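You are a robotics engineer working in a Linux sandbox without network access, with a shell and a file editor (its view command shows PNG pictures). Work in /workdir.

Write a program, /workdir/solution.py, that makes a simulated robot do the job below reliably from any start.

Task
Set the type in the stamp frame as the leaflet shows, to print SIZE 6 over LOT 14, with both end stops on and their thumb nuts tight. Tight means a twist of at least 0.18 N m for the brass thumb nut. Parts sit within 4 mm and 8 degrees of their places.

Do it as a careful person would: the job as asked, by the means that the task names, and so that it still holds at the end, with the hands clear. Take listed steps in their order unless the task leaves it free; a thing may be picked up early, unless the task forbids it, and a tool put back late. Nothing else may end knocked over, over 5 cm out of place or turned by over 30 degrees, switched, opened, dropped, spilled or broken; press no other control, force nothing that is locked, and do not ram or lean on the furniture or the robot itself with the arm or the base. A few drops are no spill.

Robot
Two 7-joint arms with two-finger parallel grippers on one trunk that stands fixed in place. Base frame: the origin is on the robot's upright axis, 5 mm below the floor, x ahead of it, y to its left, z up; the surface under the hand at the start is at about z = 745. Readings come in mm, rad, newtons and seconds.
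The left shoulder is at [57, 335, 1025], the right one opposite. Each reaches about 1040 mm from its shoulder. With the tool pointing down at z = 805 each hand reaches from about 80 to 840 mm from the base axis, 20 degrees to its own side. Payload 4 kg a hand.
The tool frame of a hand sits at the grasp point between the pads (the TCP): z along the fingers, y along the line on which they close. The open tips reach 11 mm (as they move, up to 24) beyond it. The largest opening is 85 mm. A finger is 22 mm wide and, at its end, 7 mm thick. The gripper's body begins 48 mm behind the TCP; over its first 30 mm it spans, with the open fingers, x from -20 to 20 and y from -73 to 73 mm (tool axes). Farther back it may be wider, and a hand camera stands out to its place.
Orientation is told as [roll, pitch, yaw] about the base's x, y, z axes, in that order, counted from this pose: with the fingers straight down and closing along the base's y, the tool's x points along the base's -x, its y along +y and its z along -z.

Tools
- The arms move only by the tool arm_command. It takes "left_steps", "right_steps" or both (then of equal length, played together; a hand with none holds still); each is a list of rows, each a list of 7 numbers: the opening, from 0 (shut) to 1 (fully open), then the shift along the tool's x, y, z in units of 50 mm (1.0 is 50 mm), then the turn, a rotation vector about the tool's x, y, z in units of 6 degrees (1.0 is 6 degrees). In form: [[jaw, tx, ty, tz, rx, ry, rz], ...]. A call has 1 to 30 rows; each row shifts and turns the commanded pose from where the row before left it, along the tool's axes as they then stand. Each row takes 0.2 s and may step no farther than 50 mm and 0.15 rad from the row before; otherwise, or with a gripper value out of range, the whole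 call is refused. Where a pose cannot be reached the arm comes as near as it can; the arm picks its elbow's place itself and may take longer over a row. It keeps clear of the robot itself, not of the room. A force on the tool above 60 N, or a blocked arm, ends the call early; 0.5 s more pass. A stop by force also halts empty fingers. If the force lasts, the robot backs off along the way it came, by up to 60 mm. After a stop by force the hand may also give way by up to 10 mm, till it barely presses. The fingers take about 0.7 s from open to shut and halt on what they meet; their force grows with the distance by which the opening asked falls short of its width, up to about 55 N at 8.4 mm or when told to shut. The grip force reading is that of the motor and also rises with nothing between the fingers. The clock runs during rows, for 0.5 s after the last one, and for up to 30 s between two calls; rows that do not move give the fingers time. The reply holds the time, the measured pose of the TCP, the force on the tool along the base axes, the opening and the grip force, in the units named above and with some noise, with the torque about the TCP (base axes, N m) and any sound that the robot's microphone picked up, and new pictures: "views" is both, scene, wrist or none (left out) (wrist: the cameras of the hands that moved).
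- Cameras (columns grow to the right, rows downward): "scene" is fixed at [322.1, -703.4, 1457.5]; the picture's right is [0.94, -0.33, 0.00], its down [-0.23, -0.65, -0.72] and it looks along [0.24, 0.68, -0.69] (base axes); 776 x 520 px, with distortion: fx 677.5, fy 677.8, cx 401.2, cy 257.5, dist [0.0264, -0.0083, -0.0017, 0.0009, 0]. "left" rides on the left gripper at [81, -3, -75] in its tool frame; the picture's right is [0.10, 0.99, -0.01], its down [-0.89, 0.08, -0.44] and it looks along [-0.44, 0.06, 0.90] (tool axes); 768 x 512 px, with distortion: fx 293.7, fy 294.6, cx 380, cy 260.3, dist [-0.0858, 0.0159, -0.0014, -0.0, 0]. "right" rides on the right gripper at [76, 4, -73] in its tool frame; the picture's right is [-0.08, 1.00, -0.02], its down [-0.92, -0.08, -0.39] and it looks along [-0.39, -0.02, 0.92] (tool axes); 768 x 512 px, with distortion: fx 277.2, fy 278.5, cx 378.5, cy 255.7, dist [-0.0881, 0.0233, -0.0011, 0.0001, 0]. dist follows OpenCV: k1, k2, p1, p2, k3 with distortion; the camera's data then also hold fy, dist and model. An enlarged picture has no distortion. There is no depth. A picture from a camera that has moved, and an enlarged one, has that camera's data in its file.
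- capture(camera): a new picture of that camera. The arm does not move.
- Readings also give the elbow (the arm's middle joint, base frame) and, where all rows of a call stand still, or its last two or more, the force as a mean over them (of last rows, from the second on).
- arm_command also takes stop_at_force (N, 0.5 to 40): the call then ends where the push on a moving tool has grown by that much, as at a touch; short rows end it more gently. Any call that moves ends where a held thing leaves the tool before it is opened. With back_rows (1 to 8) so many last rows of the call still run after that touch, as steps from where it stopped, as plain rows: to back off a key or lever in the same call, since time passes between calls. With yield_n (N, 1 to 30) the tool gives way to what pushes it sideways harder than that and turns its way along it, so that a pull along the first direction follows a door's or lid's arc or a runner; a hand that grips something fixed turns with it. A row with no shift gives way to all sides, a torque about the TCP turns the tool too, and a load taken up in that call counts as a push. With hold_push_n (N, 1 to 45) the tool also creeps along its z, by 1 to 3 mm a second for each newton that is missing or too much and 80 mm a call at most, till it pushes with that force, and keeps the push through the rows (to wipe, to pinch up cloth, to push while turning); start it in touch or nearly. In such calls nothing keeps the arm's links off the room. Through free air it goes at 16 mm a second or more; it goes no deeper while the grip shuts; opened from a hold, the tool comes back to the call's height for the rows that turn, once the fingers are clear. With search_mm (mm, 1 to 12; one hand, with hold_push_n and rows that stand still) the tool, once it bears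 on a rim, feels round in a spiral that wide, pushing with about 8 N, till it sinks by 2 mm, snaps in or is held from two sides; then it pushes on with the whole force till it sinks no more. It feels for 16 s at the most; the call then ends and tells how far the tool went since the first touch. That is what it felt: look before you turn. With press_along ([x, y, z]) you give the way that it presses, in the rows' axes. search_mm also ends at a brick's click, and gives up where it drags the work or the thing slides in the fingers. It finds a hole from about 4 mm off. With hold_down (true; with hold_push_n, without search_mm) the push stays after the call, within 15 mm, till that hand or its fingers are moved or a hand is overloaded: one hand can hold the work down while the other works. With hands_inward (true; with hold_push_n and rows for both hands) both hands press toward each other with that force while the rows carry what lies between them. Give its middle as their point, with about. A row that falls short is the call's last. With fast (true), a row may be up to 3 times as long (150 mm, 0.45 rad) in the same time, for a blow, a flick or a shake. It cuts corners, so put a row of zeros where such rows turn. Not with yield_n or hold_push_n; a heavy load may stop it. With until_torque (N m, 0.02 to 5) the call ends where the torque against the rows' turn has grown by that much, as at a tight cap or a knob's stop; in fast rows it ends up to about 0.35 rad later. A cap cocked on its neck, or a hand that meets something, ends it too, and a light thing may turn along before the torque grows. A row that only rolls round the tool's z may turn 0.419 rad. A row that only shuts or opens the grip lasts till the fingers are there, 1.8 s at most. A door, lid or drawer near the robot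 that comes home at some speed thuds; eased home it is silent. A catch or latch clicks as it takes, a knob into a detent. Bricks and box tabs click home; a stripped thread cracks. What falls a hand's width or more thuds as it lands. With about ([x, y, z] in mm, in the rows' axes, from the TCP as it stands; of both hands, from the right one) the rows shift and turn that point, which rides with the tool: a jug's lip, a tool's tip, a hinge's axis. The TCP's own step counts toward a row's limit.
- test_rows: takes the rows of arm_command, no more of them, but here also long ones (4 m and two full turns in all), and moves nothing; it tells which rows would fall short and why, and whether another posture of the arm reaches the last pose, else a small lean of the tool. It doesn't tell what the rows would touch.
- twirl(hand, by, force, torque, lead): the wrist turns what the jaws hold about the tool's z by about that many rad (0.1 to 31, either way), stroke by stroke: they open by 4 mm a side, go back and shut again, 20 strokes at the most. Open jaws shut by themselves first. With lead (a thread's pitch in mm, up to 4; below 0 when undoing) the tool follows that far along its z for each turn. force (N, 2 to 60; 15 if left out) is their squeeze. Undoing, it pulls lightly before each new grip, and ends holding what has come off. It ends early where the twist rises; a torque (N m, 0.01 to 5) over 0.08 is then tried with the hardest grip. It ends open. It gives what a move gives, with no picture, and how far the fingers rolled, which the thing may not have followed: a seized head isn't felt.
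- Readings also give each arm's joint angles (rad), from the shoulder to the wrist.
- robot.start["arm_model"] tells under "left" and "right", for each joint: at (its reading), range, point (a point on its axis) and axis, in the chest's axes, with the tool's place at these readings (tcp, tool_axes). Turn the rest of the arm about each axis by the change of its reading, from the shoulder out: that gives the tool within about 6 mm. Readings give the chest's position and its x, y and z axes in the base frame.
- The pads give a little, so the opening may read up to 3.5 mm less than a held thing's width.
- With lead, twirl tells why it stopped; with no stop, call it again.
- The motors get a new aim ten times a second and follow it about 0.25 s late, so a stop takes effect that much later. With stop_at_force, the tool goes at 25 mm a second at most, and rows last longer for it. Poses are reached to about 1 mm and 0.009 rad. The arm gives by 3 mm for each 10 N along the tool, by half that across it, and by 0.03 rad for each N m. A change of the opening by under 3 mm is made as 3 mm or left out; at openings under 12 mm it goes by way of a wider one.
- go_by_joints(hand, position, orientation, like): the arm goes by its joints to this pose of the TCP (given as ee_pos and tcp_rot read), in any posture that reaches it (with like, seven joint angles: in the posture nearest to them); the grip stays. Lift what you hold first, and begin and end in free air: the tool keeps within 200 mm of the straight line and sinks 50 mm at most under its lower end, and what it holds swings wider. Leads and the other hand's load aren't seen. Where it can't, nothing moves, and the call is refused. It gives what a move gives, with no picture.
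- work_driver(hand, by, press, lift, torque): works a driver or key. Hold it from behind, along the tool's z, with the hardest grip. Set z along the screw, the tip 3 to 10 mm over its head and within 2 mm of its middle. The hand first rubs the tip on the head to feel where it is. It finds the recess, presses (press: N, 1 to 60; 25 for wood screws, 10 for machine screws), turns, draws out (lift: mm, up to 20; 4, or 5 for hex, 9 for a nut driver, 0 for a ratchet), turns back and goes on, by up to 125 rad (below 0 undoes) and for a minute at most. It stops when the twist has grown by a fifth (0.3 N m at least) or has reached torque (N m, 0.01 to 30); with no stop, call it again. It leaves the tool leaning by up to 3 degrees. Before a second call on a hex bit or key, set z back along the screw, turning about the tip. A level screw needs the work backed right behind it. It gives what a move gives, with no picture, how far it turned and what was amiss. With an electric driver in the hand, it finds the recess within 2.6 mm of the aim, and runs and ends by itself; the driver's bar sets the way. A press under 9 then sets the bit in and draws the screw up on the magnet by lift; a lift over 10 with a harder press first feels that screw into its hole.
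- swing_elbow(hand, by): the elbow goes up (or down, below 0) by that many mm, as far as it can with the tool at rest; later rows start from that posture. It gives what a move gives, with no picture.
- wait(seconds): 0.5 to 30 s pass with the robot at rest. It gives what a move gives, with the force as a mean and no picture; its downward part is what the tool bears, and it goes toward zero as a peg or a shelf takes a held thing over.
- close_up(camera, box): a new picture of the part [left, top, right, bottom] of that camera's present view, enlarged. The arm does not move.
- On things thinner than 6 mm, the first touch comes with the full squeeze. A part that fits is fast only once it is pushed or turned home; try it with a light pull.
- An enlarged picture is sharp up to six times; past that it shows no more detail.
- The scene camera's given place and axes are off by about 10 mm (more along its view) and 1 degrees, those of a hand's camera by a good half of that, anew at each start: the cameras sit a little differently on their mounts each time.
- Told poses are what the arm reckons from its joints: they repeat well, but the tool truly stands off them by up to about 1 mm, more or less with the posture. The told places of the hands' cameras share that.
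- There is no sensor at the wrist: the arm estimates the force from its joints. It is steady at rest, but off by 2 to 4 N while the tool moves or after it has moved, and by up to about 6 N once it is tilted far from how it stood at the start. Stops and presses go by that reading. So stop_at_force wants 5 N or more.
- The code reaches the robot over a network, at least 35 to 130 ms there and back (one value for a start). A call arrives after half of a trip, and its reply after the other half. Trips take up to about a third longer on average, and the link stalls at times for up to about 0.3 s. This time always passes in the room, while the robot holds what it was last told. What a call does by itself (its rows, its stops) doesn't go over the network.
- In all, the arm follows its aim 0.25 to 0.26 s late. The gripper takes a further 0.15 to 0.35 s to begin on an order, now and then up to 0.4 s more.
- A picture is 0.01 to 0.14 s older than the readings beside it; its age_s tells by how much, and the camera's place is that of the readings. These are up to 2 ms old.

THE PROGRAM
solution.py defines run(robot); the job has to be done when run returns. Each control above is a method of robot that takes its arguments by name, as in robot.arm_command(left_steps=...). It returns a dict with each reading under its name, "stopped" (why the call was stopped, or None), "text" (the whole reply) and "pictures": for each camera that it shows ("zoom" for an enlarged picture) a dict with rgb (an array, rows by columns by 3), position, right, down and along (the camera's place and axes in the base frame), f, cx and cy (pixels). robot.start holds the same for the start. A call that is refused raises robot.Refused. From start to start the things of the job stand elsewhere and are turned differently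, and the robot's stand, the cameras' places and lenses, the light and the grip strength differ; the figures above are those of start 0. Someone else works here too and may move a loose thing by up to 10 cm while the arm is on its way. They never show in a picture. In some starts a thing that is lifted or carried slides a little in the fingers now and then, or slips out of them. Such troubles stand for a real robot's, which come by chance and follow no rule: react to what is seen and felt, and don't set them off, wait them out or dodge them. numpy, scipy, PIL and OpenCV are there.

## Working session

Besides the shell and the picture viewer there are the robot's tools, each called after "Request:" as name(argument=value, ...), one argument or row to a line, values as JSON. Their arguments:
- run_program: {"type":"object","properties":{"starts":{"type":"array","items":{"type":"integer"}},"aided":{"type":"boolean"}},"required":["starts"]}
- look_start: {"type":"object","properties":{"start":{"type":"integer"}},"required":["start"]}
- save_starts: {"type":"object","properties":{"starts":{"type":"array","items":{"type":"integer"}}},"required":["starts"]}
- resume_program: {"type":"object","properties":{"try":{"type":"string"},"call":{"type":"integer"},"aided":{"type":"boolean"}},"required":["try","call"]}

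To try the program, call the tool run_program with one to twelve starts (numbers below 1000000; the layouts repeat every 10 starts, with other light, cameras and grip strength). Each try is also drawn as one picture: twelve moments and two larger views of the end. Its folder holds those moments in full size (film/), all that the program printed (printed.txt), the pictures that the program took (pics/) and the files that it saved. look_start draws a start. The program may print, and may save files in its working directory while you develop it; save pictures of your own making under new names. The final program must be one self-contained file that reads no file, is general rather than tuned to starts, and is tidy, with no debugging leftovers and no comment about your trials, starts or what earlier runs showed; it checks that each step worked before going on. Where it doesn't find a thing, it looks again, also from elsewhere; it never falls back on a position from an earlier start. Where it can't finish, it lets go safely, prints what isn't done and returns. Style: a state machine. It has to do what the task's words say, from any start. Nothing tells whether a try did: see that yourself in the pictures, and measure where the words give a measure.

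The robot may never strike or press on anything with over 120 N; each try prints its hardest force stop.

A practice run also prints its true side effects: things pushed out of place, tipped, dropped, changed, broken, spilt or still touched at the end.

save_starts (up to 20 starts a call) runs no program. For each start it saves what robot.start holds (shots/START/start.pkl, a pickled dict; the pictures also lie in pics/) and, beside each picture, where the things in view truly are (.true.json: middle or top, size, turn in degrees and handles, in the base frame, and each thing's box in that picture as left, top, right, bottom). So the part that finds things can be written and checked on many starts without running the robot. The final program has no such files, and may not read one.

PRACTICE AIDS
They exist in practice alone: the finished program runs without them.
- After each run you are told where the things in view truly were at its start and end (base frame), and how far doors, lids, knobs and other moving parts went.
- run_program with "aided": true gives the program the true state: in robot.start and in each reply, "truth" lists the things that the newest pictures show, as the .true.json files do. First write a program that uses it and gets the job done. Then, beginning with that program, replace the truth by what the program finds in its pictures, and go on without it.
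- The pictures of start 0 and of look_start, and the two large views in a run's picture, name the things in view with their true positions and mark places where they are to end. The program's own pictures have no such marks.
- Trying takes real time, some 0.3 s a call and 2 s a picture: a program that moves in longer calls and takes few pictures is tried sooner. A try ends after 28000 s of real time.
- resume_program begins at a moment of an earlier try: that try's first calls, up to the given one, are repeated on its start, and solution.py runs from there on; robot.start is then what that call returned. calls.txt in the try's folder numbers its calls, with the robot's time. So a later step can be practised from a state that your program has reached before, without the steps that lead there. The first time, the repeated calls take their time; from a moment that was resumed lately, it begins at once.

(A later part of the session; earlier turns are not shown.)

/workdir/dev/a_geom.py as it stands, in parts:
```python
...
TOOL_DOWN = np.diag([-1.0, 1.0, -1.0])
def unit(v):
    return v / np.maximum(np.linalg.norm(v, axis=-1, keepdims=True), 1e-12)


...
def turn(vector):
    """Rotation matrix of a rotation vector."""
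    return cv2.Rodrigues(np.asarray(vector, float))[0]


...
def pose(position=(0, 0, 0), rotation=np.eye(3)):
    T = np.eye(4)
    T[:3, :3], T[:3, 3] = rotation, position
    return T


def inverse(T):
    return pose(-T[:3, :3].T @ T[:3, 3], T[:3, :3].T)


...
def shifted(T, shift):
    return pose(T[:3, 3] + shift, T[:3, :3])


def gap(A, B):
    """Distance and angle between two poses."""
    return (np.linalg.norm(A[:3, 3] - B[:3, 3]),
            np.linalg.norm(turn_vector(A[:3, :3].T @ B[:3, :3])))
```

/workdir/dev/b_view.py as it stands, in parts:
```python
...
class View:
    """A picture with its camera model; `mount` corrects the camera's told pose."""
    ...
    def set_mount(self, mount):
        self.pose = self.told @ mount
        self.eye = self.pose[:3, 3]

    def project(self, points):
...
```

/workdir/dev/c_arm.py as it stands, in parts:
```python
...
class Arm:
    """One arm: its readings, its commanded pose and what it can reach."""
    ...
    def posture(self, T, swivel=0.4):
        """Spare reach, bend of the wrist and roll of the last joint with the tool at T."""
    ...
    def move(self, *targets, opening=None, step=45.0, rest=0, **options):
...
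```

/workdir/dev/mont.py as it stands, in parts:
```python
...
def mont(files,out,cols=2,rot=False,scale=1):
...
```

Request:
run_program(
  starts=[1,2,3,4,5,6,7,8,9,13,16,19],
  aided=true,
)

```text
start 1: the program ran to its end; ended at 139 s after 102 calls; force stops 0; side effects: none; picture: runs/005_start1/film.png
truly, at the start (base frame, mm): stamp frame middle [544.0, -19.0, 770.0], turned -90.0 degrees; letter s block middle [876.0, -205.0, 757.0], turned -65.0 degrees; letter i block middle [650.0, 3.0, 757.0], turned 33.0 degrees; letter z block middle [739.0, -162.0, 765.0], turned -13.0 degrees; letter e block middle [697.0, 232.0, 765.0], turned 92.0 degrees; wide spacer middle [618.0, 315.0, 763.0], turned 52.0 degrees; figure six block middle [715.0, 38.0, 757.0], turned 5.0 degrees; letter l block middle [657.0, 85.0, 757.0], turned -24.0 degrees; letter o block middle [494.0, 184.0, 757.0], turned -157.0 degrees; letter t block middle [582.0, 155.0, 762.0], turned -54.0 degrees; narrow spacer middle [652.0, -62.0, 755.0], turned 12.0 degrees; figure one block middle [694.0, 315.0, 765.0], turned -88.0 degrees; figure four block middle [769.0, -251.0, 765.0], turned -64.0 degrees; end stop middle [771.0, 161.0, 763.0], turned 127.0 degrees; end stop middle [537.0, -328.0, 755.0], turned -177.0 degrees; brass thumb nut middle [662.0, 309.0, 759.0], turned -36.0 degrees
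truly, at the end (base frame, mm): stamp frame middle [544.0, -19.0, 770.0], turned -90.0 degrees; letter s block middle [876.0, -205.0, 757.0], turned -65.0 degrees; letter i block middle [650.0, 3.0, 757.0], turned 33.0 degrees; letter z block middle [739.0, -162.0, 765.0], turned -13.0 degrees; letter e block middle [697.0, 232.0, 765.0], turned 92.0 degrees; wide spacer middle [618.0, 315.0, 763.0], turned 52.0 degrees; figure six block middle [715.0, 38.0, 757.0], turned 5.0 degrees; letter l block middle [657.0, 85.0, 757.0], turned -24.0 degrees; letter o block middle [494.0, 184.0, 757.0], turned -157.0 degrees; letter t block middle [582.0, 155.0, 762.0], turned -54.0 degrees; narrow spacer middle [652.0, -62.0, 755.0], turned 12.0 degrees; figure one block middle [694.0, 315.0, 765.0], turned -88.0 degrees; figure four block middle [769.0, -251.0, 765.0], turned -64.0 degrees; end stop middle [771.0, 161.0, 763.0], turned 127.0 degrees; end stop middle [537.0, -328.0, 755.0], turned -177.0 degrees; brass thumb nut middle [662.0, 309.0, 759.0], turned -36.0 degrees

start 2: the program ran to its end; ended at 149 s after 102 calls; force stops 0; side effects: none; picture: runs/005_start2/film.png
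truly, at the start (base frame, mm): stamp frame middle [519.0, 59.0, 759.0], turned -157.0 degrees; letter s block middle [731.0, 83.0, 745.0], turned -89.0 degrees; letter i block middle [548.0, -170.0, 753.0], turned -155.0 degrees; letter z block middle [714.0, -80.0, 753.0], turned -56.0 degrees; letter e block middle [739.0, 264.0, 753.0], turned -38.0 degrees; wide spacer middle [455.0, 194.0, 743.0], turned -82.0 degrees; figure six block middle [679.0, 107.0, 745.0], turned -145.0 degrees; letter l block middle [506.0, 322.0, 745.0], turned -65.0 degrees; letter o block middle [628.0, -232.0, 753.0], turned 76.0 degrees; letter t block middle [752.0, 137.0, 745.0], turned 67.0 degrees; narrow spacer middle [762.0, 33.0, 743.0], turned 26.0 degrees; figure one block middle [703.0, 360.0, 753.0], turned -134.0 degrees; figure four block middle [848.0, -215.0, 745.0], turned 176.0 degrees; end stop middle [712.0, 9.0, 743.0], turned 79.0 degrees; end stop middle [410.0, -286.0, 743.0], turned -7.0 degrees; brass thumb nut middle [372.0, 236.0, 739.0], turned -17.0 degrees
truly, at the end (base frame, mm): stamp frame middle [519.0, 59.0, 759.0], turned -157.0 degrees; letter s block middle [731.0, 83.0, 745.0], turned -89.0 degrees; letter i block middle [548.0, -170.0, 753.0], turned -155.0 degrees; letter z block middle [714.0, -80.0, 753.0], turned -56.0 degrees; letter e block middle [739.0, 264.0, 753.0], turned -38.0 degrees; wide spacer middle [455.0, 194.0, 743.0], turned -82.0 degrees; figure six block middle [679.0, 107.0, 745.0], turned -145.0 degrees; letter l block middle [506.0, 322.0, 745.0], turned -65.0 degrees; letter o block middle [628.0, -232.0, 753.0], turned 76.0 degrees; letter t block middle [752.0, 137.0, 745.0], turned 67.0 degrees; narrow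 spacer middle [762.0, 33.0, 743.0], turned 26.0 degrees; figure one block middle [703.0, 360.0, 753.0], turned -134.0 degrees; figure four block middle [848.0, -215.0, 745.0], turned 176.0 degrees; end stop middle [712.0, 9.0, 743.0], turned 79.0 degrees; end stop middle [410.0, -286.0, 743.0], turned -7.0 degrees; brass thumb nut middle [731.0, -192.0, 746.0], turned 115.0 degrees

start 3: the program ran to its end; ended at 149 s after 110 calls; force stops 0; side effects: none; picture: runs/005_start3/film.png
truly, at the start (base frame, mm): stamp frame middle [593.0, 96.0, 767.0], turned -82.0 degrees; letter s block middle [725.0, 105.0, 754.0], turned -81.0 degrees; letter i block middle [729.0, -9.0, 754.0], turned 22.0 degrees; letter z block middle [584.0, -277.0, 754.0], turned 96.0 degrees; letter e block middle [600.0, 348.0, 762.0], turned 39.0 degrees; wide spacer middle [733.0, 52.0, 753.0], turned -89.0 degrees; figure six block middle [633.0, 240.0, 762.0], turned 67.0 degrees; letter l block middle [828.0, 364.0, 754.0], turned -58.0 degrees; letter o block middle [405.0, 20.0, 754.0], turned -140.0 degrees; letter t block middle [682.0, 374.0, 762.0], turned 88.0 degrees; narrow spacer middle [774.0, -180.0, 753.0], turned 110.0 degrees; figure one block middle [724.0, 154.0, 754.0], turned -176.0 degrees; figure four block middle [824.0, -195.0, 754.0], turned -7.0 degrees; end stop middle [430.0, 231.0, 753.0], turned -122.0 degrees; end stop middle [392.0, -48.0, 753.0], turned 158.0 degrees; brass thumb nut middle [526.0, 322.0, 756.0], turned 47.0 degrees
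truly, at the end (base frame, mm): stamp frame middle [593.0, 96.0, 767.0], turned -82.0 degrees; letter s block middle [697.0, 116.0, 754.0], turned -81.0 degrees; letter i block middle [729.0, -9.0, 754.0], turned 22.0 degrees; letter z block middle [584.0, -277.0, 754.0], turned 96.0 degrees; letter e block middle [600.0, 348.0, 762.0], turned 39.0 degrees; wide spacer middle [733.0, 52.0, 753.0], turned -89.0 degrees; figure six block middle [633.0, 240.0, 762.0], turned 67.0 degrees; letter l block middle [828.0, 364.0, 754.0], turned -58.0 degrees; letter o block middle [405.0, 20.0, 754.0], turned -140.0 degrees; letter t block middle [682.0, 374.0, 762.0], turned 88.0 degrees; narrow spacer middle [774.0, -180.0, 753.0], turned 110.0 degrees; figure one block middle [724.0, 154.0, 754.0], turned -176.0 degrees; figure four block middle [824.0, -195.0, 754.0], turned -7.0 degrees; end stop middle [430.0, 231.0, 753.0], turned -122.0 degrees; end stop middle [392.0, -48.0, 753.0], turned 158.0 degrees; brass thumb nut middle [526.0, 322.0, 756.0], turned 47.0 degrees

start 4: the program ran to its end; ended at 136 s after 102 calls; force stops 0; side effects: none; picture: runs/005_start4/film.png
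truly, at the start (base frame, mm): stamp frame middle [507.0, 45.0, 759.0], turned -93.0 degrees; letter s block middle [798.0, -64.0, 746.0], turned 170.0 degrees; letter i block middle [639.0, -62.0, 746.0], turned -102.0 degrees; letter z block middle [702.0, -331.0, 746.0], turned -63.0 degrees; letter e block middle [577.0, 292.0, 746.0], turned -38.0 degrees; wide spacer middle [658.0, 21.0, 744.0], turned -5.0 degrees; figure six block middle [792.0, 3.0, 746.0], turned 12.0 degrees; letter l block middle [808.0, 217.0, 754.0], turned 178.0 degrees; letter o block middle [527.0, -316.0, 746.0], turned -23.0 degrees; letter t block middle [621.0, 185.0, 754.0], turned 93.0 degrees; narrow spacer middle [723.0, -40.0, 744.0], turned -47.0 degrees; figure one block middle [523.0, -137.0, 746.0], turned -157.0 degrees; figure four block middle [762.0, -182.0, 754.0], turned -89.0 degrees; end stop middle [670.0, 311.0, 752.0], turned 101.0 degrees; end stop middle [737.0, 61.0, 744.0], turned 67.0 degrees; brass thumb nut middle [708.0, 346.0, 741.0], turned -3.0 degrees
truly, at the end (base frame, mm): stamp frame middle [507.0, 45.0, 759.0], turned -93.0 degrees; letter s block middle [798.0, -64.0, 746.0], turned 170.0 degrees; letter i block middle [639.0, -62.0, 746.0], turned -102.0 degrees; letter z block middle [702.0, -331.0, 746.0], turned -63.0 degrees; letter e block middle [577.0, 292.0, 746.0], turned -38.0 degrees; wide spacer middle [658.0, 21.0, 744.0], turned -5.0 degrees; figure six block middle [792.0, 3.0, 746.0], turned 12.0 degrees; letter l block middle [808.0, 217.0, 754.0], turned 178.0 degrees; letter o block middle [527.0, -316.0, 746.0], turned -23.0 degrees; letter t block middle [621.0, 185.0, 754.0], turned 93.0 degrees; narrow spacer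 middle [723.0, -40.0, 744.0], turned -47.0 degrees; figure one block middle [523.0, -137.0, 746.0], turned -157.0 degrees; figure four block middle [762.0, -182.0, 754.0], turned -89.0 degrees; end stop middle [670.0, 311.0, 752.0], turned 101.0 degrees; end stop middle [737.0, 61.0, 744.0], turned 67.0 degrees; brass thumb nut middle [708.0, 346.0, 741.0], turned -3.0 degrees

start 5: the program ran to its end; ended at 142 s after 102 calls; force stops 0; side effects: none; picture: runs/005_start5/film.png
truly, at the start (base frame, mm): stamp frame middle [518.0, 16.0, 761.0], turned -30.0 degrees; letter s block middle [675.0, 8.0, 749.0], turned -54.0 degrees; letter i block middle [453.0, 155.0, 749.0], turned 92.0 degrees; letter z block middle [574.0, 127.0, 757.0], turned -66.0 degrees; letter e block middle [576.0, 198.0, 757.0], turned -28.0 degrees; wide spacer middle [664.0, -184.0, 755.0], turned 63.0 degrees; figure six block middle [711.0, 254.0, 757.0], turned -55.0 degrees; letter l block middle [781.0, -36.0, 749.0], turned -74.0 degrees; letter o block middle [565.0, -254.0, 754.0], turned 56.0 degrees; letter t block middle [717.0, 348.0, 749.0], turned -71.0 degrees; narrow spacer middle [631.0, -249.0, 755.0], turned -114.0 degrees; figure one block middle [820.0, 266.0, 749.0], turned -135.0 degrees; figure four block middle [533.0, -169.0, 749.0], turned -80.0 degrees; end stop middle [686.0, 187.0, 755.0], turned -112.0 degrees; end stop middle [728.0, -233.0, 755.0], turned 73.0 degrees; brass thumb nut middle [500.0, 245.0, 743.0], turned 27.0 degrees
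truly, at the end (base frame, mm): stamp frame middle [518.0, 16.0, 761.0], turned -30.0 degrees; letter s block middle [675.0, 8.0, 749.0], turned -54.0 degrees; wide spacer middle [664.0, -184.0, 755.0], turned 63.0 degrees; figure six block middle [711.0, 254.0, 757.0], turned -55.0 degrees; letter l block middle [781.0, -36.0, 749.0], turned -74.0 degrees; letter o block middle [565.0, -254.0, 754.0], turned 56.0 degrees; letter t block middle [717.0, 348.0, 749.0], turned -71.0 degrees; narrow spacer middle [631.0, -249.0, 755.0], turned -114.0 degrees; figure one block middle [820.0, 266.0, 749.0], turned -135.0 degrees; figure four block middle [533.0, -169.0, 749.0], turned -80.0 degrees; end stop middle [728.0, -233.0, 755.0], turned 73.0 degrees; brass thumb nut middle [739.0, -83.0, 743.0], turned 93.0 degrees; red roller handle middle [622.0, 504.0, 763.0], turned -78.0 degrees; orange roller handle middle [633.0, 453.0, 763.0], turned -78.0 degrees; blue roller handle middle [611.0, 555.0, 763.0], turned -78.0 degrees; green roller handle middle [644.0, 401.0, 763.0], turned -78.0 degrees

start 6: the program ran to its end; ended at 138 s after 102 calls; force stops 0; side effects: none; picture: runs/005_start6/film.png
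truly, at the start (base frame, mm): stamp frame middle [541.0, 72.0, 761.0], turned -169.0 degrees; letter s block middle [843.0, -98.0, 746.0], turned -158.0 degrees; letter i block middle [615.0, -88.0, 757.0], turned 81.0 degrees; letter z block middle [743.0, -163.0, 757.0], turned -121.0 degrees; letter e block middle [524.0, 313.0, 748.0], turned -114.0 degrees; wide spacer middle [678.0, 419.0, 755.0], turned 99.0 degrees; figure six block middle [709.0, -316.0, 748.0], turned -40.0 degrees; letter l block middle [830.0, 380.0, 748.0], turned 10.0 degrees; letter o block middle [457.0, 231.0, 748.0], turned 2.0 degrees; letter t block middle [757.0, 421.0, 757.0], turned -20.0 degrees; narrow spacer middle [583.0, -37.0, 746.0], turned 9.0 degrees; figure one block middle [708.0, 110.0, 748.0], turned 165.0 degrees; figure four block middle [508.0, -197.0, 748.0], turned -34.0 degrees; end stop middle [424.0, 285.0, 746.0], turned -11.0 degrees; end stop middle [768.0, 133.0, 746.0], turned -26.0 degrees; brass thumb nut middle [614.0, 393.0, 750.0], turned 178.0 degrees
truly, at the end (base frame, mm): stamp frame middle [541.0, 72.0, 761.0], turned -169.0 degrees; letter s block middle [843.0, -98.0, 746.0], turned -158.0 degrees; letter i block middle [615.0, -88.0, 757.0], turned 81.0 degrees; letter z block middle [743.0, -163.0, 757.0], turned -121.0 degrees; letter e block middle [524.0, 313.0, 748.0], turned -114.0 degrees; wide spacer middle [678.0, 419.0, 755.0], turned 99.0 degrees; figure six block middle [709.0, -316.0, 748.0], turned -40.0 degrees; letter l block middle [830.0, 380.0, 748.0], turned 10.0 degrees; letter o block middle [457.0, 231.0, 748.0], turned 2.0 degrees; letter t block middle [757.0, 421.0, 757.0], turned -20.0 degrees; narrow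 spacer middle [583.0, -37.0, 746.0], turned 9.0 degrees; figure one block middle [708.0, 110.0, 748.0], turned 165.0 degrees; figure four block middle [508.0, -197.0, 748.0], turned -34.0 degrees; end stop middle [424.0, 285.0, 746.0], turned -11.0 degrees; end stop middle [768.0, 133.0, 746.0], turned -26.0 degrees; brass thumb nut middle [614.0, 393.0, 750.0], turned 178.0 degrees

start 7: the program ran to its end; ended at 149 s after 104 calls; force stops 0; side effects: none; picture: runs/005_start7/film.png
truly, at the start (base frame, mm): stamp frame middle [551.0, 63.0, 761.0], turned -86.0 degrees; letter s block middle [708.0, -12.0, 750.0], turned -61.0 degrees; letter i block middle [775.0, 142.0, 750.0], turned -10.0 degrees; letter z block middle [688.0, 312.0, 757.0], turned -136.0 degrees; letter e block middle [674.0, -74.0, 757.0], turned -113.0 degrees; wide spacer middle [721.0, 66.0, 748.0], turned 73.0 degrees; figure six block middle [453.0, -96.0, 750.0], turned 31.0 degrees; letter l block middle [411.0, 164.0, 750.0], turned -143.0 degrees; letter o block middle [783.0, -236.0, 750.0], turned -31.0 degrees; letter t block middle [523.0, 293.0, 750.0], turned -113.0 degrees; narrow spacer middle [764.0, -108.0, 748.0], turned 29.0 degrees; figure one block middle [737.0, 308.0, 757.0], turned -17.0 degrees; figure four block middle [507.0, -305.0, 750.0], turned -167.0 degrees; end stop middle [698.0, 203.0, 756.0], turned -1.0 degrees; end stop middle [449.0, 58.0, 748.0], turned -78.0 degrees; brass thumb nut middle [777.0, 254.0, 744.0], turned -83.0 degrees
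truly, at the end (base frame, mm): stamp frame middle [551.0, 63.0, 761.0], turned -86.0 degrees; letter s block middle [708.0, -12.0, 750.0], turned -61.0 degrees; letter i block middle [775.0, 142.0, 750.0], turned -10.0 degrees; letter z block middle [688.0, 312.0, 757.0], turned -136.0 degrees; letter e block middle [674.0, -74.0, 757.0], turned -113.0 degrees; figure six block middle [453.0, -96.0, 750.0], turned 31.0 degrees; letter l block middle [411.0, 164.0, 750.0], turned -143.0 degrees; letter o block middle [783.0, -236.0, 750.0], turned -31.0 degrees; letter t block middle [523.0, 293.0, 750.0], turned -113.0 degrees; narrow spacer middle [764.0, -108.0, 748.0], turned 29.0 degrees; figure one block middle [737.0, 308.0, 757.0], turned -17.0 degrees; figure four block middle [507.0, -305.0, 750.0], turned -167.0 degrees; end stop middle [698.0, 203.0, 756.0], turned -1.0 degrees; end stop middle [449.0, 58.0, 748.0], turned -78.0 degrees; brass thumb nut middle [777.0, 254.0, 744.0], turned -83.0 degrees; brass thumb nut middle [382.0, -228.0, 744.0], turned -46.0 degrees

start 8: the program ran to its end; ended at 139 s after 106 calls; force stops 0; side effects: none; picture: runs/005_start8/film.png
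truly, at the start (base frame, mm): stamp frame middle [578.0, 139.0, 763.0], turned -73.0 degrees; letter s block middle [575.0, -138.0, 759.0], turned -162.0 degrees; letter i block middle [772.0, 63.0, 751.0], turned -168.0 degrees; letter z block middle [723.0, -247.0, 751.0], turned -19.0 degrees; letter e block middle [705.0, 199.0, 751.0], turned 17.0 degrees; wide spacer middle [521.0, 321.0, 749.0], turned 28.0 degrees; figure six block middle [444.0, -109.0, 751.0], turned 49.0 degrees; letter l block middle [648.0, 348.0, 759.0], turned -33.0 degrees; letter o block middle [525.0, -44.0, 751.0], turned -169.0 degrees; letter t block middle [717.0, 140.0, 751.0], turned -147.0 degrees; narrow spacer middle [836.0, -211.0, 749.0], turned 100.0 degrees; figure one block middle [783.0, 183.0, 751.0], turned -134.0 degrees; figure four block middle [723.0, -145.0, 759.0], turned 14.0 degrees; end stop middle [700.0, 381.0, 757.0], turned 35.0 degrees; end stop middle [856.0, -143.0, 749.0], turned -176.0 degrees; brass thumb nut middle [582.0, 440.0, 753.0], turned 123.0 degrees
truly, at the end (base frame, mm): stamp frame middle [578.0, 139.0, 763.0], turned -73.0 degrees; letter s block middle [575.0, -138.0, 759.0], turned -162.0 degrees; letter i block middle [772.0, 63.0, 751.0], turned -168.0 degrees; letter z block middle [723.0, -247.0, 751.0], turned -19.0 degrees; letter e block middle [705.0, 199.0, 751.0], turned 17.0 degrees; wide spacer middle [521.0, 321.0, 749.0], turned 28.0 degrees; figure six block middle [444.0, -109.0, 751.0], turned 49.0 degrees; letter l block middle [648.0, 348.0, 759.0], turned -33.0 degrees; letter o block middle [525.0, -44.0, 751.0], turned -169.0 degrees; letter t block middle [717.0, 140.0, 751.0], turned -147.0 degrees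; narrow spacer middle [836.0, -211.0, 749.0], turned 100.0 degrees; figure one block middle [783.0, 183.0, 751.0], turned -134.0 degrees; figure four block middle [723.0, -145.0, 759.0], turned 14.0 degrees; end stop middle [700.0, 381.0, 757.0], turned 35.0 degrees; end stop middle [856.0, -143.0, 749.0], turned -176.0 degrees; brass thumb nut middle [582.0, 440.0, 753.0], turned 123.0 degrees

start 9: the program ran to its end; ended at 143 s after 106 calls; force stops 0; side effects: none; picture: runs/005_start9/film.png
truly, at the start (base frame, mm): stamp frame middle [479.0, 57.0, 754.0], turned -178.0 degrees; letter s block middle [643.0, -53.0, 750.0], turned 80.0 degrees; letter i block middle [647.0, 138.0, 742.0], turned -25.0 degrees; letter z block middle [711.0, 107.0, 742.0], turned 31.0 degrees; letter e block middle [763.0, 341.0, 750.0], turned 22.0 degrees; wide spacer middle [815.0, 340.0, 746.0], turned 26.0 degrees; figure six block middle [838.0, -218.0, 742.0], turned 173.0 degrees; letter l block middle [614.0, 65.0, 742.0], turned 153.0 degrees; letter o block middle [449.0, 200.0, 742.0], turned -161.0 degrees; letter t block middle [721.0, 45.0, 742.0], turned -171.0 degrees; narrow spacer middle [787.0, -281.0, 740.0], turned 169.0 degrees; figure one block middle [655.0, -1.0, 742.0], turned 88.0 degrees; figure four block middle [432.0, -218.0, 742.0], turned -108.0 degrees; end stop middle [629.0, 393.0, 748.0], turned 2.0 degrees; end stop middle [436.0, -153.0, 740.0], turned 118.0 degrees; brass thumb nut middle [741.0, 233.0, 744.0], turned 152.0 degrees
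truly, at the end (base frame, mm): stamp frame middle [479.0, 57.0, 754.0], turned -178.0 degrees; letter i block middle [647.0, 138.0, 742.0], turned -25.0 degrees; letter z block middle [711.0, 107.0, 742.0], turned 31.0 degrees; letter e block middle [763.0, 341.0, 750.0], turned 22.0 degrees; wide spacer middle [815.0, 340.0, 746.0], turned 26.0 degrees; figure six block middle [838.0, -218.0, 742.0], turned 173.0 degrees; letter l block middle [614.0, 65.0, 742.0], turned 153.0 degrees; letter t block middle [721.0, 45.0, 742.0], turned -171.0 degrees; narrow spacer middle [787.0, -281.0, 740.0], turned 169.0 degrees; figure four block middle [432.0, -218.0, 742.0], turned -108.0 degrees; end stop middle [629.0, 393.0, 748.0], turned 2.0 degrees; end stop middle [436.0, -153.0, 740.0], turned 118.0 degrees; brass thumb nut middle [741.0, 233.0, 744.0], turned 152.0 degrees; brass thumb nut middle [594.0, -67.0, 744.0], turned -3.0 degrees; green roller handle middle [697.0, 461.0, 755.0], turned -93.0 degrees; orange roller handle middle [700.0, 515.0, 755.0], turned -94.0 degrees

start 13: the program ran to its end; ended at 154 s after 106 calls; force stops 0; side effects: none; picture: runs/005_start13/film.png
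truly, at the start (base frame, mm): stamp frame middle [593.0, 96.0, 767.0], turned -82.0 degrees; letter s block middle [725.0, 105.0, 754.0], turned -81.0 degrees; letter i block middle [729.0, -9.0, 754.0], turned 22.0 degrees; letter z block middle [584.0, -277.0, 754.0], turned 96.0 degrees; letter e block middle [600.0, 348.0, 762.0], turned 39.0 degrees; wide spacer middle [733.0, 52.0, 753.0], turned -89.0 degrees; figure six block middle [633.0, 240.0, 762.0], turned 67.0 degrees; letter l block middle [828.0, 364.0, 754.0], turned -58.0 degrees; letter o block middle [405.0, 20.0, 754.0], turned -140.0 degrees; letter t block middle [682.0, 374.0, 762.0], turned 88.0 degrees; narrow spacer middle [774.0, -180.0, 753.0], turned 110.0 degrees; figure one block middle [724.0, 154.0, 754.0], turned -176.0 degrees; figure four block middle [824.0, -195.0, 754.0], turned -7.0 degrees; end stop middle [430.0, 231.0, 753.0], turned -122.0 degrees; end stop middle [392.0, -48.0, 753.0], turned 158.0 degrees; brass thumb nut middle [526.0, 322.0, 756.0], turned 47.0 degrees
truly, at the end (base frame, mm): stamp frame middle [593.0, 96.0, 767.0], turned -82.0 degrees; letter s block middle [725.0, 105.0, 754.0], turned -81.0 degrees; letter i block middle [729.0, -9.0, 754.0], turned 22.0 degrees; letter z block middle [584.0, -277.0, 754.0], turned 96.0 degrees; letter e block middle [600.0, 348.0, 762.0], turned 39.0 degrees; wide spacer middle [733.0, 52.0, 753.0], turned -89.0 degrees; figure six block middle [633.0, 240.0, 762.0], turned 67.0 degrees; letter l block middle [828.0, 364.0, 754.0], turned -58.0 degrees; letter t block middle [682.0, 374.0, 762.0], turned 88.0 degrees; narrow spacer middle [774.0, -180.0, 753.0], turned 110.0 degrees; figure one block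 middle [724.0, 154.0, 754.0], turned -176.0 degrees; figure four block middle [824.0, -195.0, 754.0], turned -7.0 degrees; end stop middle [430.0, 231.0, 753.0], turned -122.0 degrees; end stop middle [392.0, -48.0, 753.0], turned 158.0 degrees; brass thumb nut middle [526.0, 322.0, 756.0], turned 47.0 degrees; brass thumb nut middle [496.0, 83.0, 749.0], turned -23.0 degrees

start 16: the program ran to its end; ended at 140 s after 106 calls; force stops 0; side effects: none; picture: runs/005_start16/film.png
truly, at the start (base frame, mm): stamp frame middle [541.0, 72.0, 761.0], turned -169.0 degrees; letter s block middle [847.0, -95.0, 746.0], turned -173.0 degrees; letter i block middle [615.0, -88.0, 757.0], turned 81.0 degrees; letter z block middle [743.0, -163.0, 757.0], turned -121.0 degrees; letter e block middle [524.0, 313.0, 748.0], turned -114.0 degrees; wide spacer middle [678.0, 419.0, 755.0], turned 99.0 degrees; figure six block middle [709.0, -316.0, 748.0], turned -40.0 degrees; letter l block middle [830.0, 380.0, 748.0], turned 10.0 degrees; letter o block middle [457.0, 231.0, 748.0], turned 2.0 degrees; letter t block middle [757.0, 421.0, 757.0], turned -20.0 degrees; narrow spacer middle [583.0, -37.0, 746.0], turned 9.0 degrees; figure one block middle [708.0, 110.0, 748.0], turned 165.0 degrees; figure four block middle [508.0, -197.0, 748.0], turned -34.0 degrees; end stop middle [424.0, 285.0, 746.0], turned -11.0 degrees; end stop middle [768.0, 133.0, 746.0], turned -26.0 degrees; brass thumb nut middle [614.0, 393.0, 750.0], turned 178.0 degrees
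truly, at the end (base frame, mm): stamp frame middle [541.0, 72.0, 761.0], turned -169.0 degrees; letter s block middle [847.0, -95.0, 746.0], turned -173.0 degrees; letter i block middle [615.0, -88.0, 757.0], turned 81.0 degrees; letter z block middle [743.0, -163.0, 757.0], turned -121.0 degrees; letter e block middle [524.0, 313.0, 748.0], turned -114.0 degrees; wide spacer middle [678.0, 419.0, 755.0], turned 99.0 degrees; figure six block middle [709.0, -316.0, 748.0], turned -40.0 degrees; letter l block middle [830.0, 380.0, 748.0], turned 10.0 degrees; letter o block middle [457.0, 231.0, 748.0], turned 2.0 degrees; letter t block middle [757.0, 421.0, 757.0], turned -20.0 degrees; narrow spacer middle [583.0, -37.0, 746.0], turned 9.0 degrees; figure one block middle [708.0, 110.0, 748.0], turned 165.0 degrees; figure four block middle [508.0, -197.0, 748.0], turned -34.0 degrees; end stop middle [424.0, 285.0, 746.0], turned -11.0 degrees; end stop middle [768.0, 133.0, 746.0], turned -26.0 degrees; brass thumb nut middle [614.0, 393.0, 750.0], turned 178.0 degrees

start 19: the program ran to its end; ended at 152 s after 106 calls; force stops 0; side effects: none; picture: runs/005_start19/film.png
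truly, at the start (base frame, mm): stamp frame middle [479.0, 57.0, 754.0], turned -178.0 degrees; letter s block middle [643.0, -53.0, 750.0], turned 80.0 degrees; letter i block middle [647.0, 138.0, 742.0], turned -25.0 degrees; letter z block middle [711.0, 107.0, 742.0], turned 31.0 degrees; letter e block middle [763.0, 341.0, 750.0], turned 22.0 degrees; wide spacer middle [816.0, 339.0, 746.0], turned 28.0 degrees; figure six block middle [838.0, -218.0, 742.0], turned 173.0 degrees; letter l block middle [614.0, 65.0, 742.0], turned 153.0 degrees; letter o block middle [449.0, 200.0, 742.0], turned -161.0 degrees; letter t block middle [721.0, 45.0, 742.0], turned -171.0 degrees; narrow spacer middle [787.0, -281.0, 740.0], turned 169.0 degrees; figure one block middle [655.0, -1.0, 742.0], turned 88.0 degrees; figure four block middle [432.0, -218.0, 742.0], turned -108.0 degrees; end stop middle [629.0, 393.0, 748.0], turned 2.0 degrees; end stop middle [436.0, -153.0, 740.0], turned 118.0 degrees; brass thumb nut middle [741.0, 233.0, 744.0], turned 152.0 degrees
truly, at the end (base frame, mm): stamp frame middle [479.0, 57.0, 754.0], turned -178.0 degrees; letter s block middle [643.0, -53.0, 750.0], turned 80.0 degrees; letter i block middle [647.0, 138.0, 742.0], turned -25.0 degrees; letter z block middle [711.0, 107.0, 742.0], turned 31.0 degrees; letter e block middle [763.0, 341.0, 750.0], turned 22.0 degrees; wide spacer middle [816.0, 339.0, 746.0], turned 28.0 degrees; figure six block middle [838.0, -218.0, 742.0], turned 173.0 degrees; letter l block middle [614.0, 65.0, 742.0], turned 153.0 degrees; letter t block middle [721.0, 45.0, 742.0], turned -171.0 degrees; narrow spacer middle [787.0, -281.0, 740.0], turned 169.0 degrees; figure one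 block middle [655.0, -1.0, 742.0], turned 88.0 degrees; figure four block middle [432.0, -218.0, 742.0], turned -108.0 degrees; end stop middle [629.0, 393.0, 748.0], turned 2.0 degrees; end stop middle [436.0, -153.0, 740.0], turned 118.0 degrees; brass thumb nut middle [741.0, 233.0, 744.0], turned 152.0 degrees; brass thumb nut middle [594.0, -67.0, 744.0], turned -3.0 degrees
```

```bash
cd /workdir; cat > dev/x_geo.py <<'E'
import time, json
def run(robot):
    arms={n:Arm(robot,n) for n in('left','right')}
    log=[]
    cam={n:View(robot.start['pictures'][n]) for n in arms}
    he={n:inverse(arms[n].pose)@cam[n].told for n in arms}
    def rec(a,tag,r,key): log.append(dict(tag=tag,hand=a.name,tool=a.pose.tolist(),width=a.width,truth=r['truth'],pos=list(r['pictures'][key]['position'])))
    def shot(a,tag): rec(a,tag,robot.capture(camera=a.name),a.name)
    def zoom(a,tag,P,size,v=None,name=None):
        if v is None:
            v=cam[a.name]; v.told=a.pose@he[a.name]; v.set_mount(np.eye(4))
        u=v.project(P); w=size/np.linalg.norm(P-v.eye)*v.focal[0]/2
        rec(a,tag,robot.close_up(camera=name or a.name,box=[int(max(0,u[0]-1.5*w)),int(max(0,u[1]-w)),int(min(v.size[0],u[0]+1.5*w)),int(min(v.size[1],u[1]+w))]),'zoom')
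    def tool(a,x,y,z,yaw,lean=0):
        return pose([x,y*a.side,z],turn(Z*yaw*a.side)@turn(Y*lean)@TOOL_DOWN)
    for a in arms.values(): a.move(tool(a,330,430,1030,0.8))
    for a in arms.values():
        for v in [(500,300,970,0.15,0.15),(690,330,970,0.2,-0.1),(690,90,970,-0.15,-0.1),(430,70,950,-0.3,-0.25),(560,40,990,1.5,0.0),(660,220,990,3.0,0.0),(560,380,990,4.4,0.0)]:
            a.move(tool(a,*v),rest=1); shot(a,'survey')
        a.move(tool(a,330,430,1030,0.8))
    th={}
    for l in log:
        for t in l['truth']: th[(t['name'],tuple(np.round(np.array(t['centre'])/30)))]=t
    for a in arms.values():
        for t in sorted(th.values(),key=lambda t:t['centre'][1]):
            c=np.array(t['centre'])
            if (c[1]-0)*a.side<0: continue
            if not any(k in t['name'] for k in('block','spacer','stop','nut','frame')): continue
            az=np.arctan2(c[1]-a.shoulder[1],c[0]-a.shoulder[0])
            fr=t['name']=='stamp frame'
            for yaw,tilt in ((1.57,0.4),(0.3,-0.3),(2.6,-0.3))+(((3.14,0.3),(4.5,-0.3),(1.2,-0.5)) if fr else ()):
                for lean in np.arange(0,0.8,0.05):
                    R=turn(Z*az)@turn(-Y*lean)@turn(Z*yaw*a.side)@turn(Y*tilt)@TOOL_DOWN
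                    T=pose(c-R[:,2]*(130 if fr else 100),R)
                    if a.posture(T)[0]>20: break
                a.move(T,rest=2)
                if fr: shot(a,t['name'])
                zoom(a,'z '+t['name'],c,170 if fr else 60)
                if fr: zoom(a,'z stud',c+[-2,73,0],100)
        a.move(shifted(a.aim,Z*80),tool(a,330,430,1030,0.8))
    a=arms['right']; sc=View(robot.start['pictures']['scene'])
    P=np.array([480,-150,950.]); d=unit(P-sc.eye); r=unit(np.cross(d,Z)); dn=np.cross(d,r)
    R=np.array([-r,np.cross(dn,-r),dn]).T
    a.move(pose(P,R),rest=2); print(gap(a.pose,pose(P,R)))
    zoom(a,'side',P-dn*110,330,sc,'scene')
    zoom(a,'side',P-dn*20,120,sc,'scene')
    T=pose(P,R@turn(Z*np.pi/2)); a.move(T,rest=2); print(gap(a.pose,T))
    zoom(a,'front',P-dn*110,330,sc,'scene')
    for o in (85,60,45,32,22,12,0):
        a.move(opening=o,rest=6); print(o,a.width)
        zoom(a,'front',P-dn*20,130,sc,'scene'); shot(a,'fingers')
    json.dump(log,open('log.json','w'))
E
cat dev/a_geom.py dev/b_view.py dev/c_arm.py dev/x_geo.py > solution.py
```

```text
(no output)
```

Request:
run_program(
  starts=[0],
  aided=true,
)

```text
start 0: the program ran to its end; ended at 276 s after 176 calls; force stops 0; side effects: none; picture: runs/006_start0/film.png
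truly, at the start (base frame, mm): stamp frame middle [558.0, 12.0, 770.0], turned -88.0 degrees; letter s block middle [678.0, -339.0, 765.0], turned 113.0 degrees; letter i block middle [456.0, 116.0, 757.0], turned 155.0 degrees; letter z block middle [433.0, 49.0, 757.0], turned 27.0 degrees; letter e block middle [799.0, 149.0, 757.0], turned 173.0 degrees; wide spacer middle [836.0, 228.0, 755.0], turned 87.0 degrees; figure six block middle [411.0, -153.0, 757.0], turned 68.0 degrees; letter l block middle [737.0, 110.0, 765.0], turned -10.0 degrees; letter o block middle [689.0, -36.0, 757.0], turned 147.0 degrees; letter t block middle [699.0, 39.0, 757.0], turned -177.0 degrees; narrow spacer middle [746.0, -15.0, 755.0], turned 106.0 degrees; figure one block middle [711.0, 269.0, 765.0], turned 42.0 degrees; figure four block middle [444.0, -46.0, 757.0], turned -81.0 degrees; end stop middle [775.0, 281.0, 762.0], turned 8.0 degrees; end stop middle [497.0, -342.0, 755.0], turned -90.0 degrees; brass thumb nut middle [751.0, 182.0, 758.0], turned -99.0 degrees
truly, at the end (base frame, mm): stamp frame middle [558.0, 12.0, 770.0], turned -88.0 degrees; letter s block middle [678.0, -339.0, 765.0], turned 113.0 degrees; letter i block middle [456.0, 116.0, 757.0], turned 155.0 degrees; letter z block middle [433.0, 49.0, 757.0], turned 27.0 degrees; letter e block middle [799.0, 149.0, 757.0], turned 173.0 degrees; wide spacer middle [836.0, 228.0, 755.0], turned 87.0 degrees; figure six block middle [411.0, -153.0, 757.0], turned 68.0 degrees; letter l block middle [737.0, 110.0, 765.0], turned -10.0 degrees; letter o block middle [689.0, -36.0, 757.0], turned 147.0 degrees; letter t block middle [699.0, 39.0, 757.0], turned -177.0 degrees; narrow spacer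 middle [746.0, -15.0, 755.0], turned 106.0 degrees; figure one block middle [711.0, 269.0, 765.0], turned 42.0 degrees; figure four block middle [444.0, -46.0, 757.0], turned -81.0 degrees; end stop middle [775.0, 281.0, 762.0], turned 8.0 degrees; end stop middle [497.0, -342.0, 755.0], turned -90.0 degrees; brass thumb nut middle [751.0, 182.0, 758.0], turned -99.0 degrees
(np.float64(1.299999999999985), np.float64(0.007169204273293569))
(np.float64(1.8357559750686046), np.float64(0.002858117231260413))
85 85.1
60 60.5
45 45.2
32 32.4
22 22.3
12 12.1
0 0.0
```

```bash
cd /workdir; cat > dev/data.py <<'E'
import json,glob,cv2,numpy as np
def picture(f):
    d=json.load(open(f[:-4]+'.json')); d['rgb']=cv2.imread(f)[:,:,::-1].copy(); d['file']=f; return d
def load(run):
    log=json.load(open(f'/workdir/runs/{run}/log.json'))
    fs=sorted([f for f in glob.glob(f'/workdir/runs/{run}/pics/*.png') if '/000_' not in f])
    assert len(fs)==len(log),(len(fs),len(log))
    for l,f in zip(log,fs):
        l['pic']=picture(f); l['tool']=np.array(l['tool']); l['file']=f
    return log
RUNS=['004_start0']+['005_start%d'%s for s in (1,2,3,4,5,6,7,8,9,13,16,19)]
E
python3 - <<'E'
import sys; sys.path.insert(0,'dev')
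from data import *; from mont import mont
L=load('006_start0')
mont([l['file'] for l in L if l['tag'] in('side','front')][:3]+[l['file'] for l in L if l['tag'] in('front',)][1::3],'v/m.png',2,False,0.9)
fs=[l['file'] for l in L if l['tag'].startswith('z ') and 'frame' not in l['tag']]
ims=[cv2.resize(cv2.imread(f)[:,128:640],(170,170),interpolation=cv2.INTER_AREA) for f in fs]
mont(ims,'v/m2.png',9,True)
E
```

```text
(no output)
```

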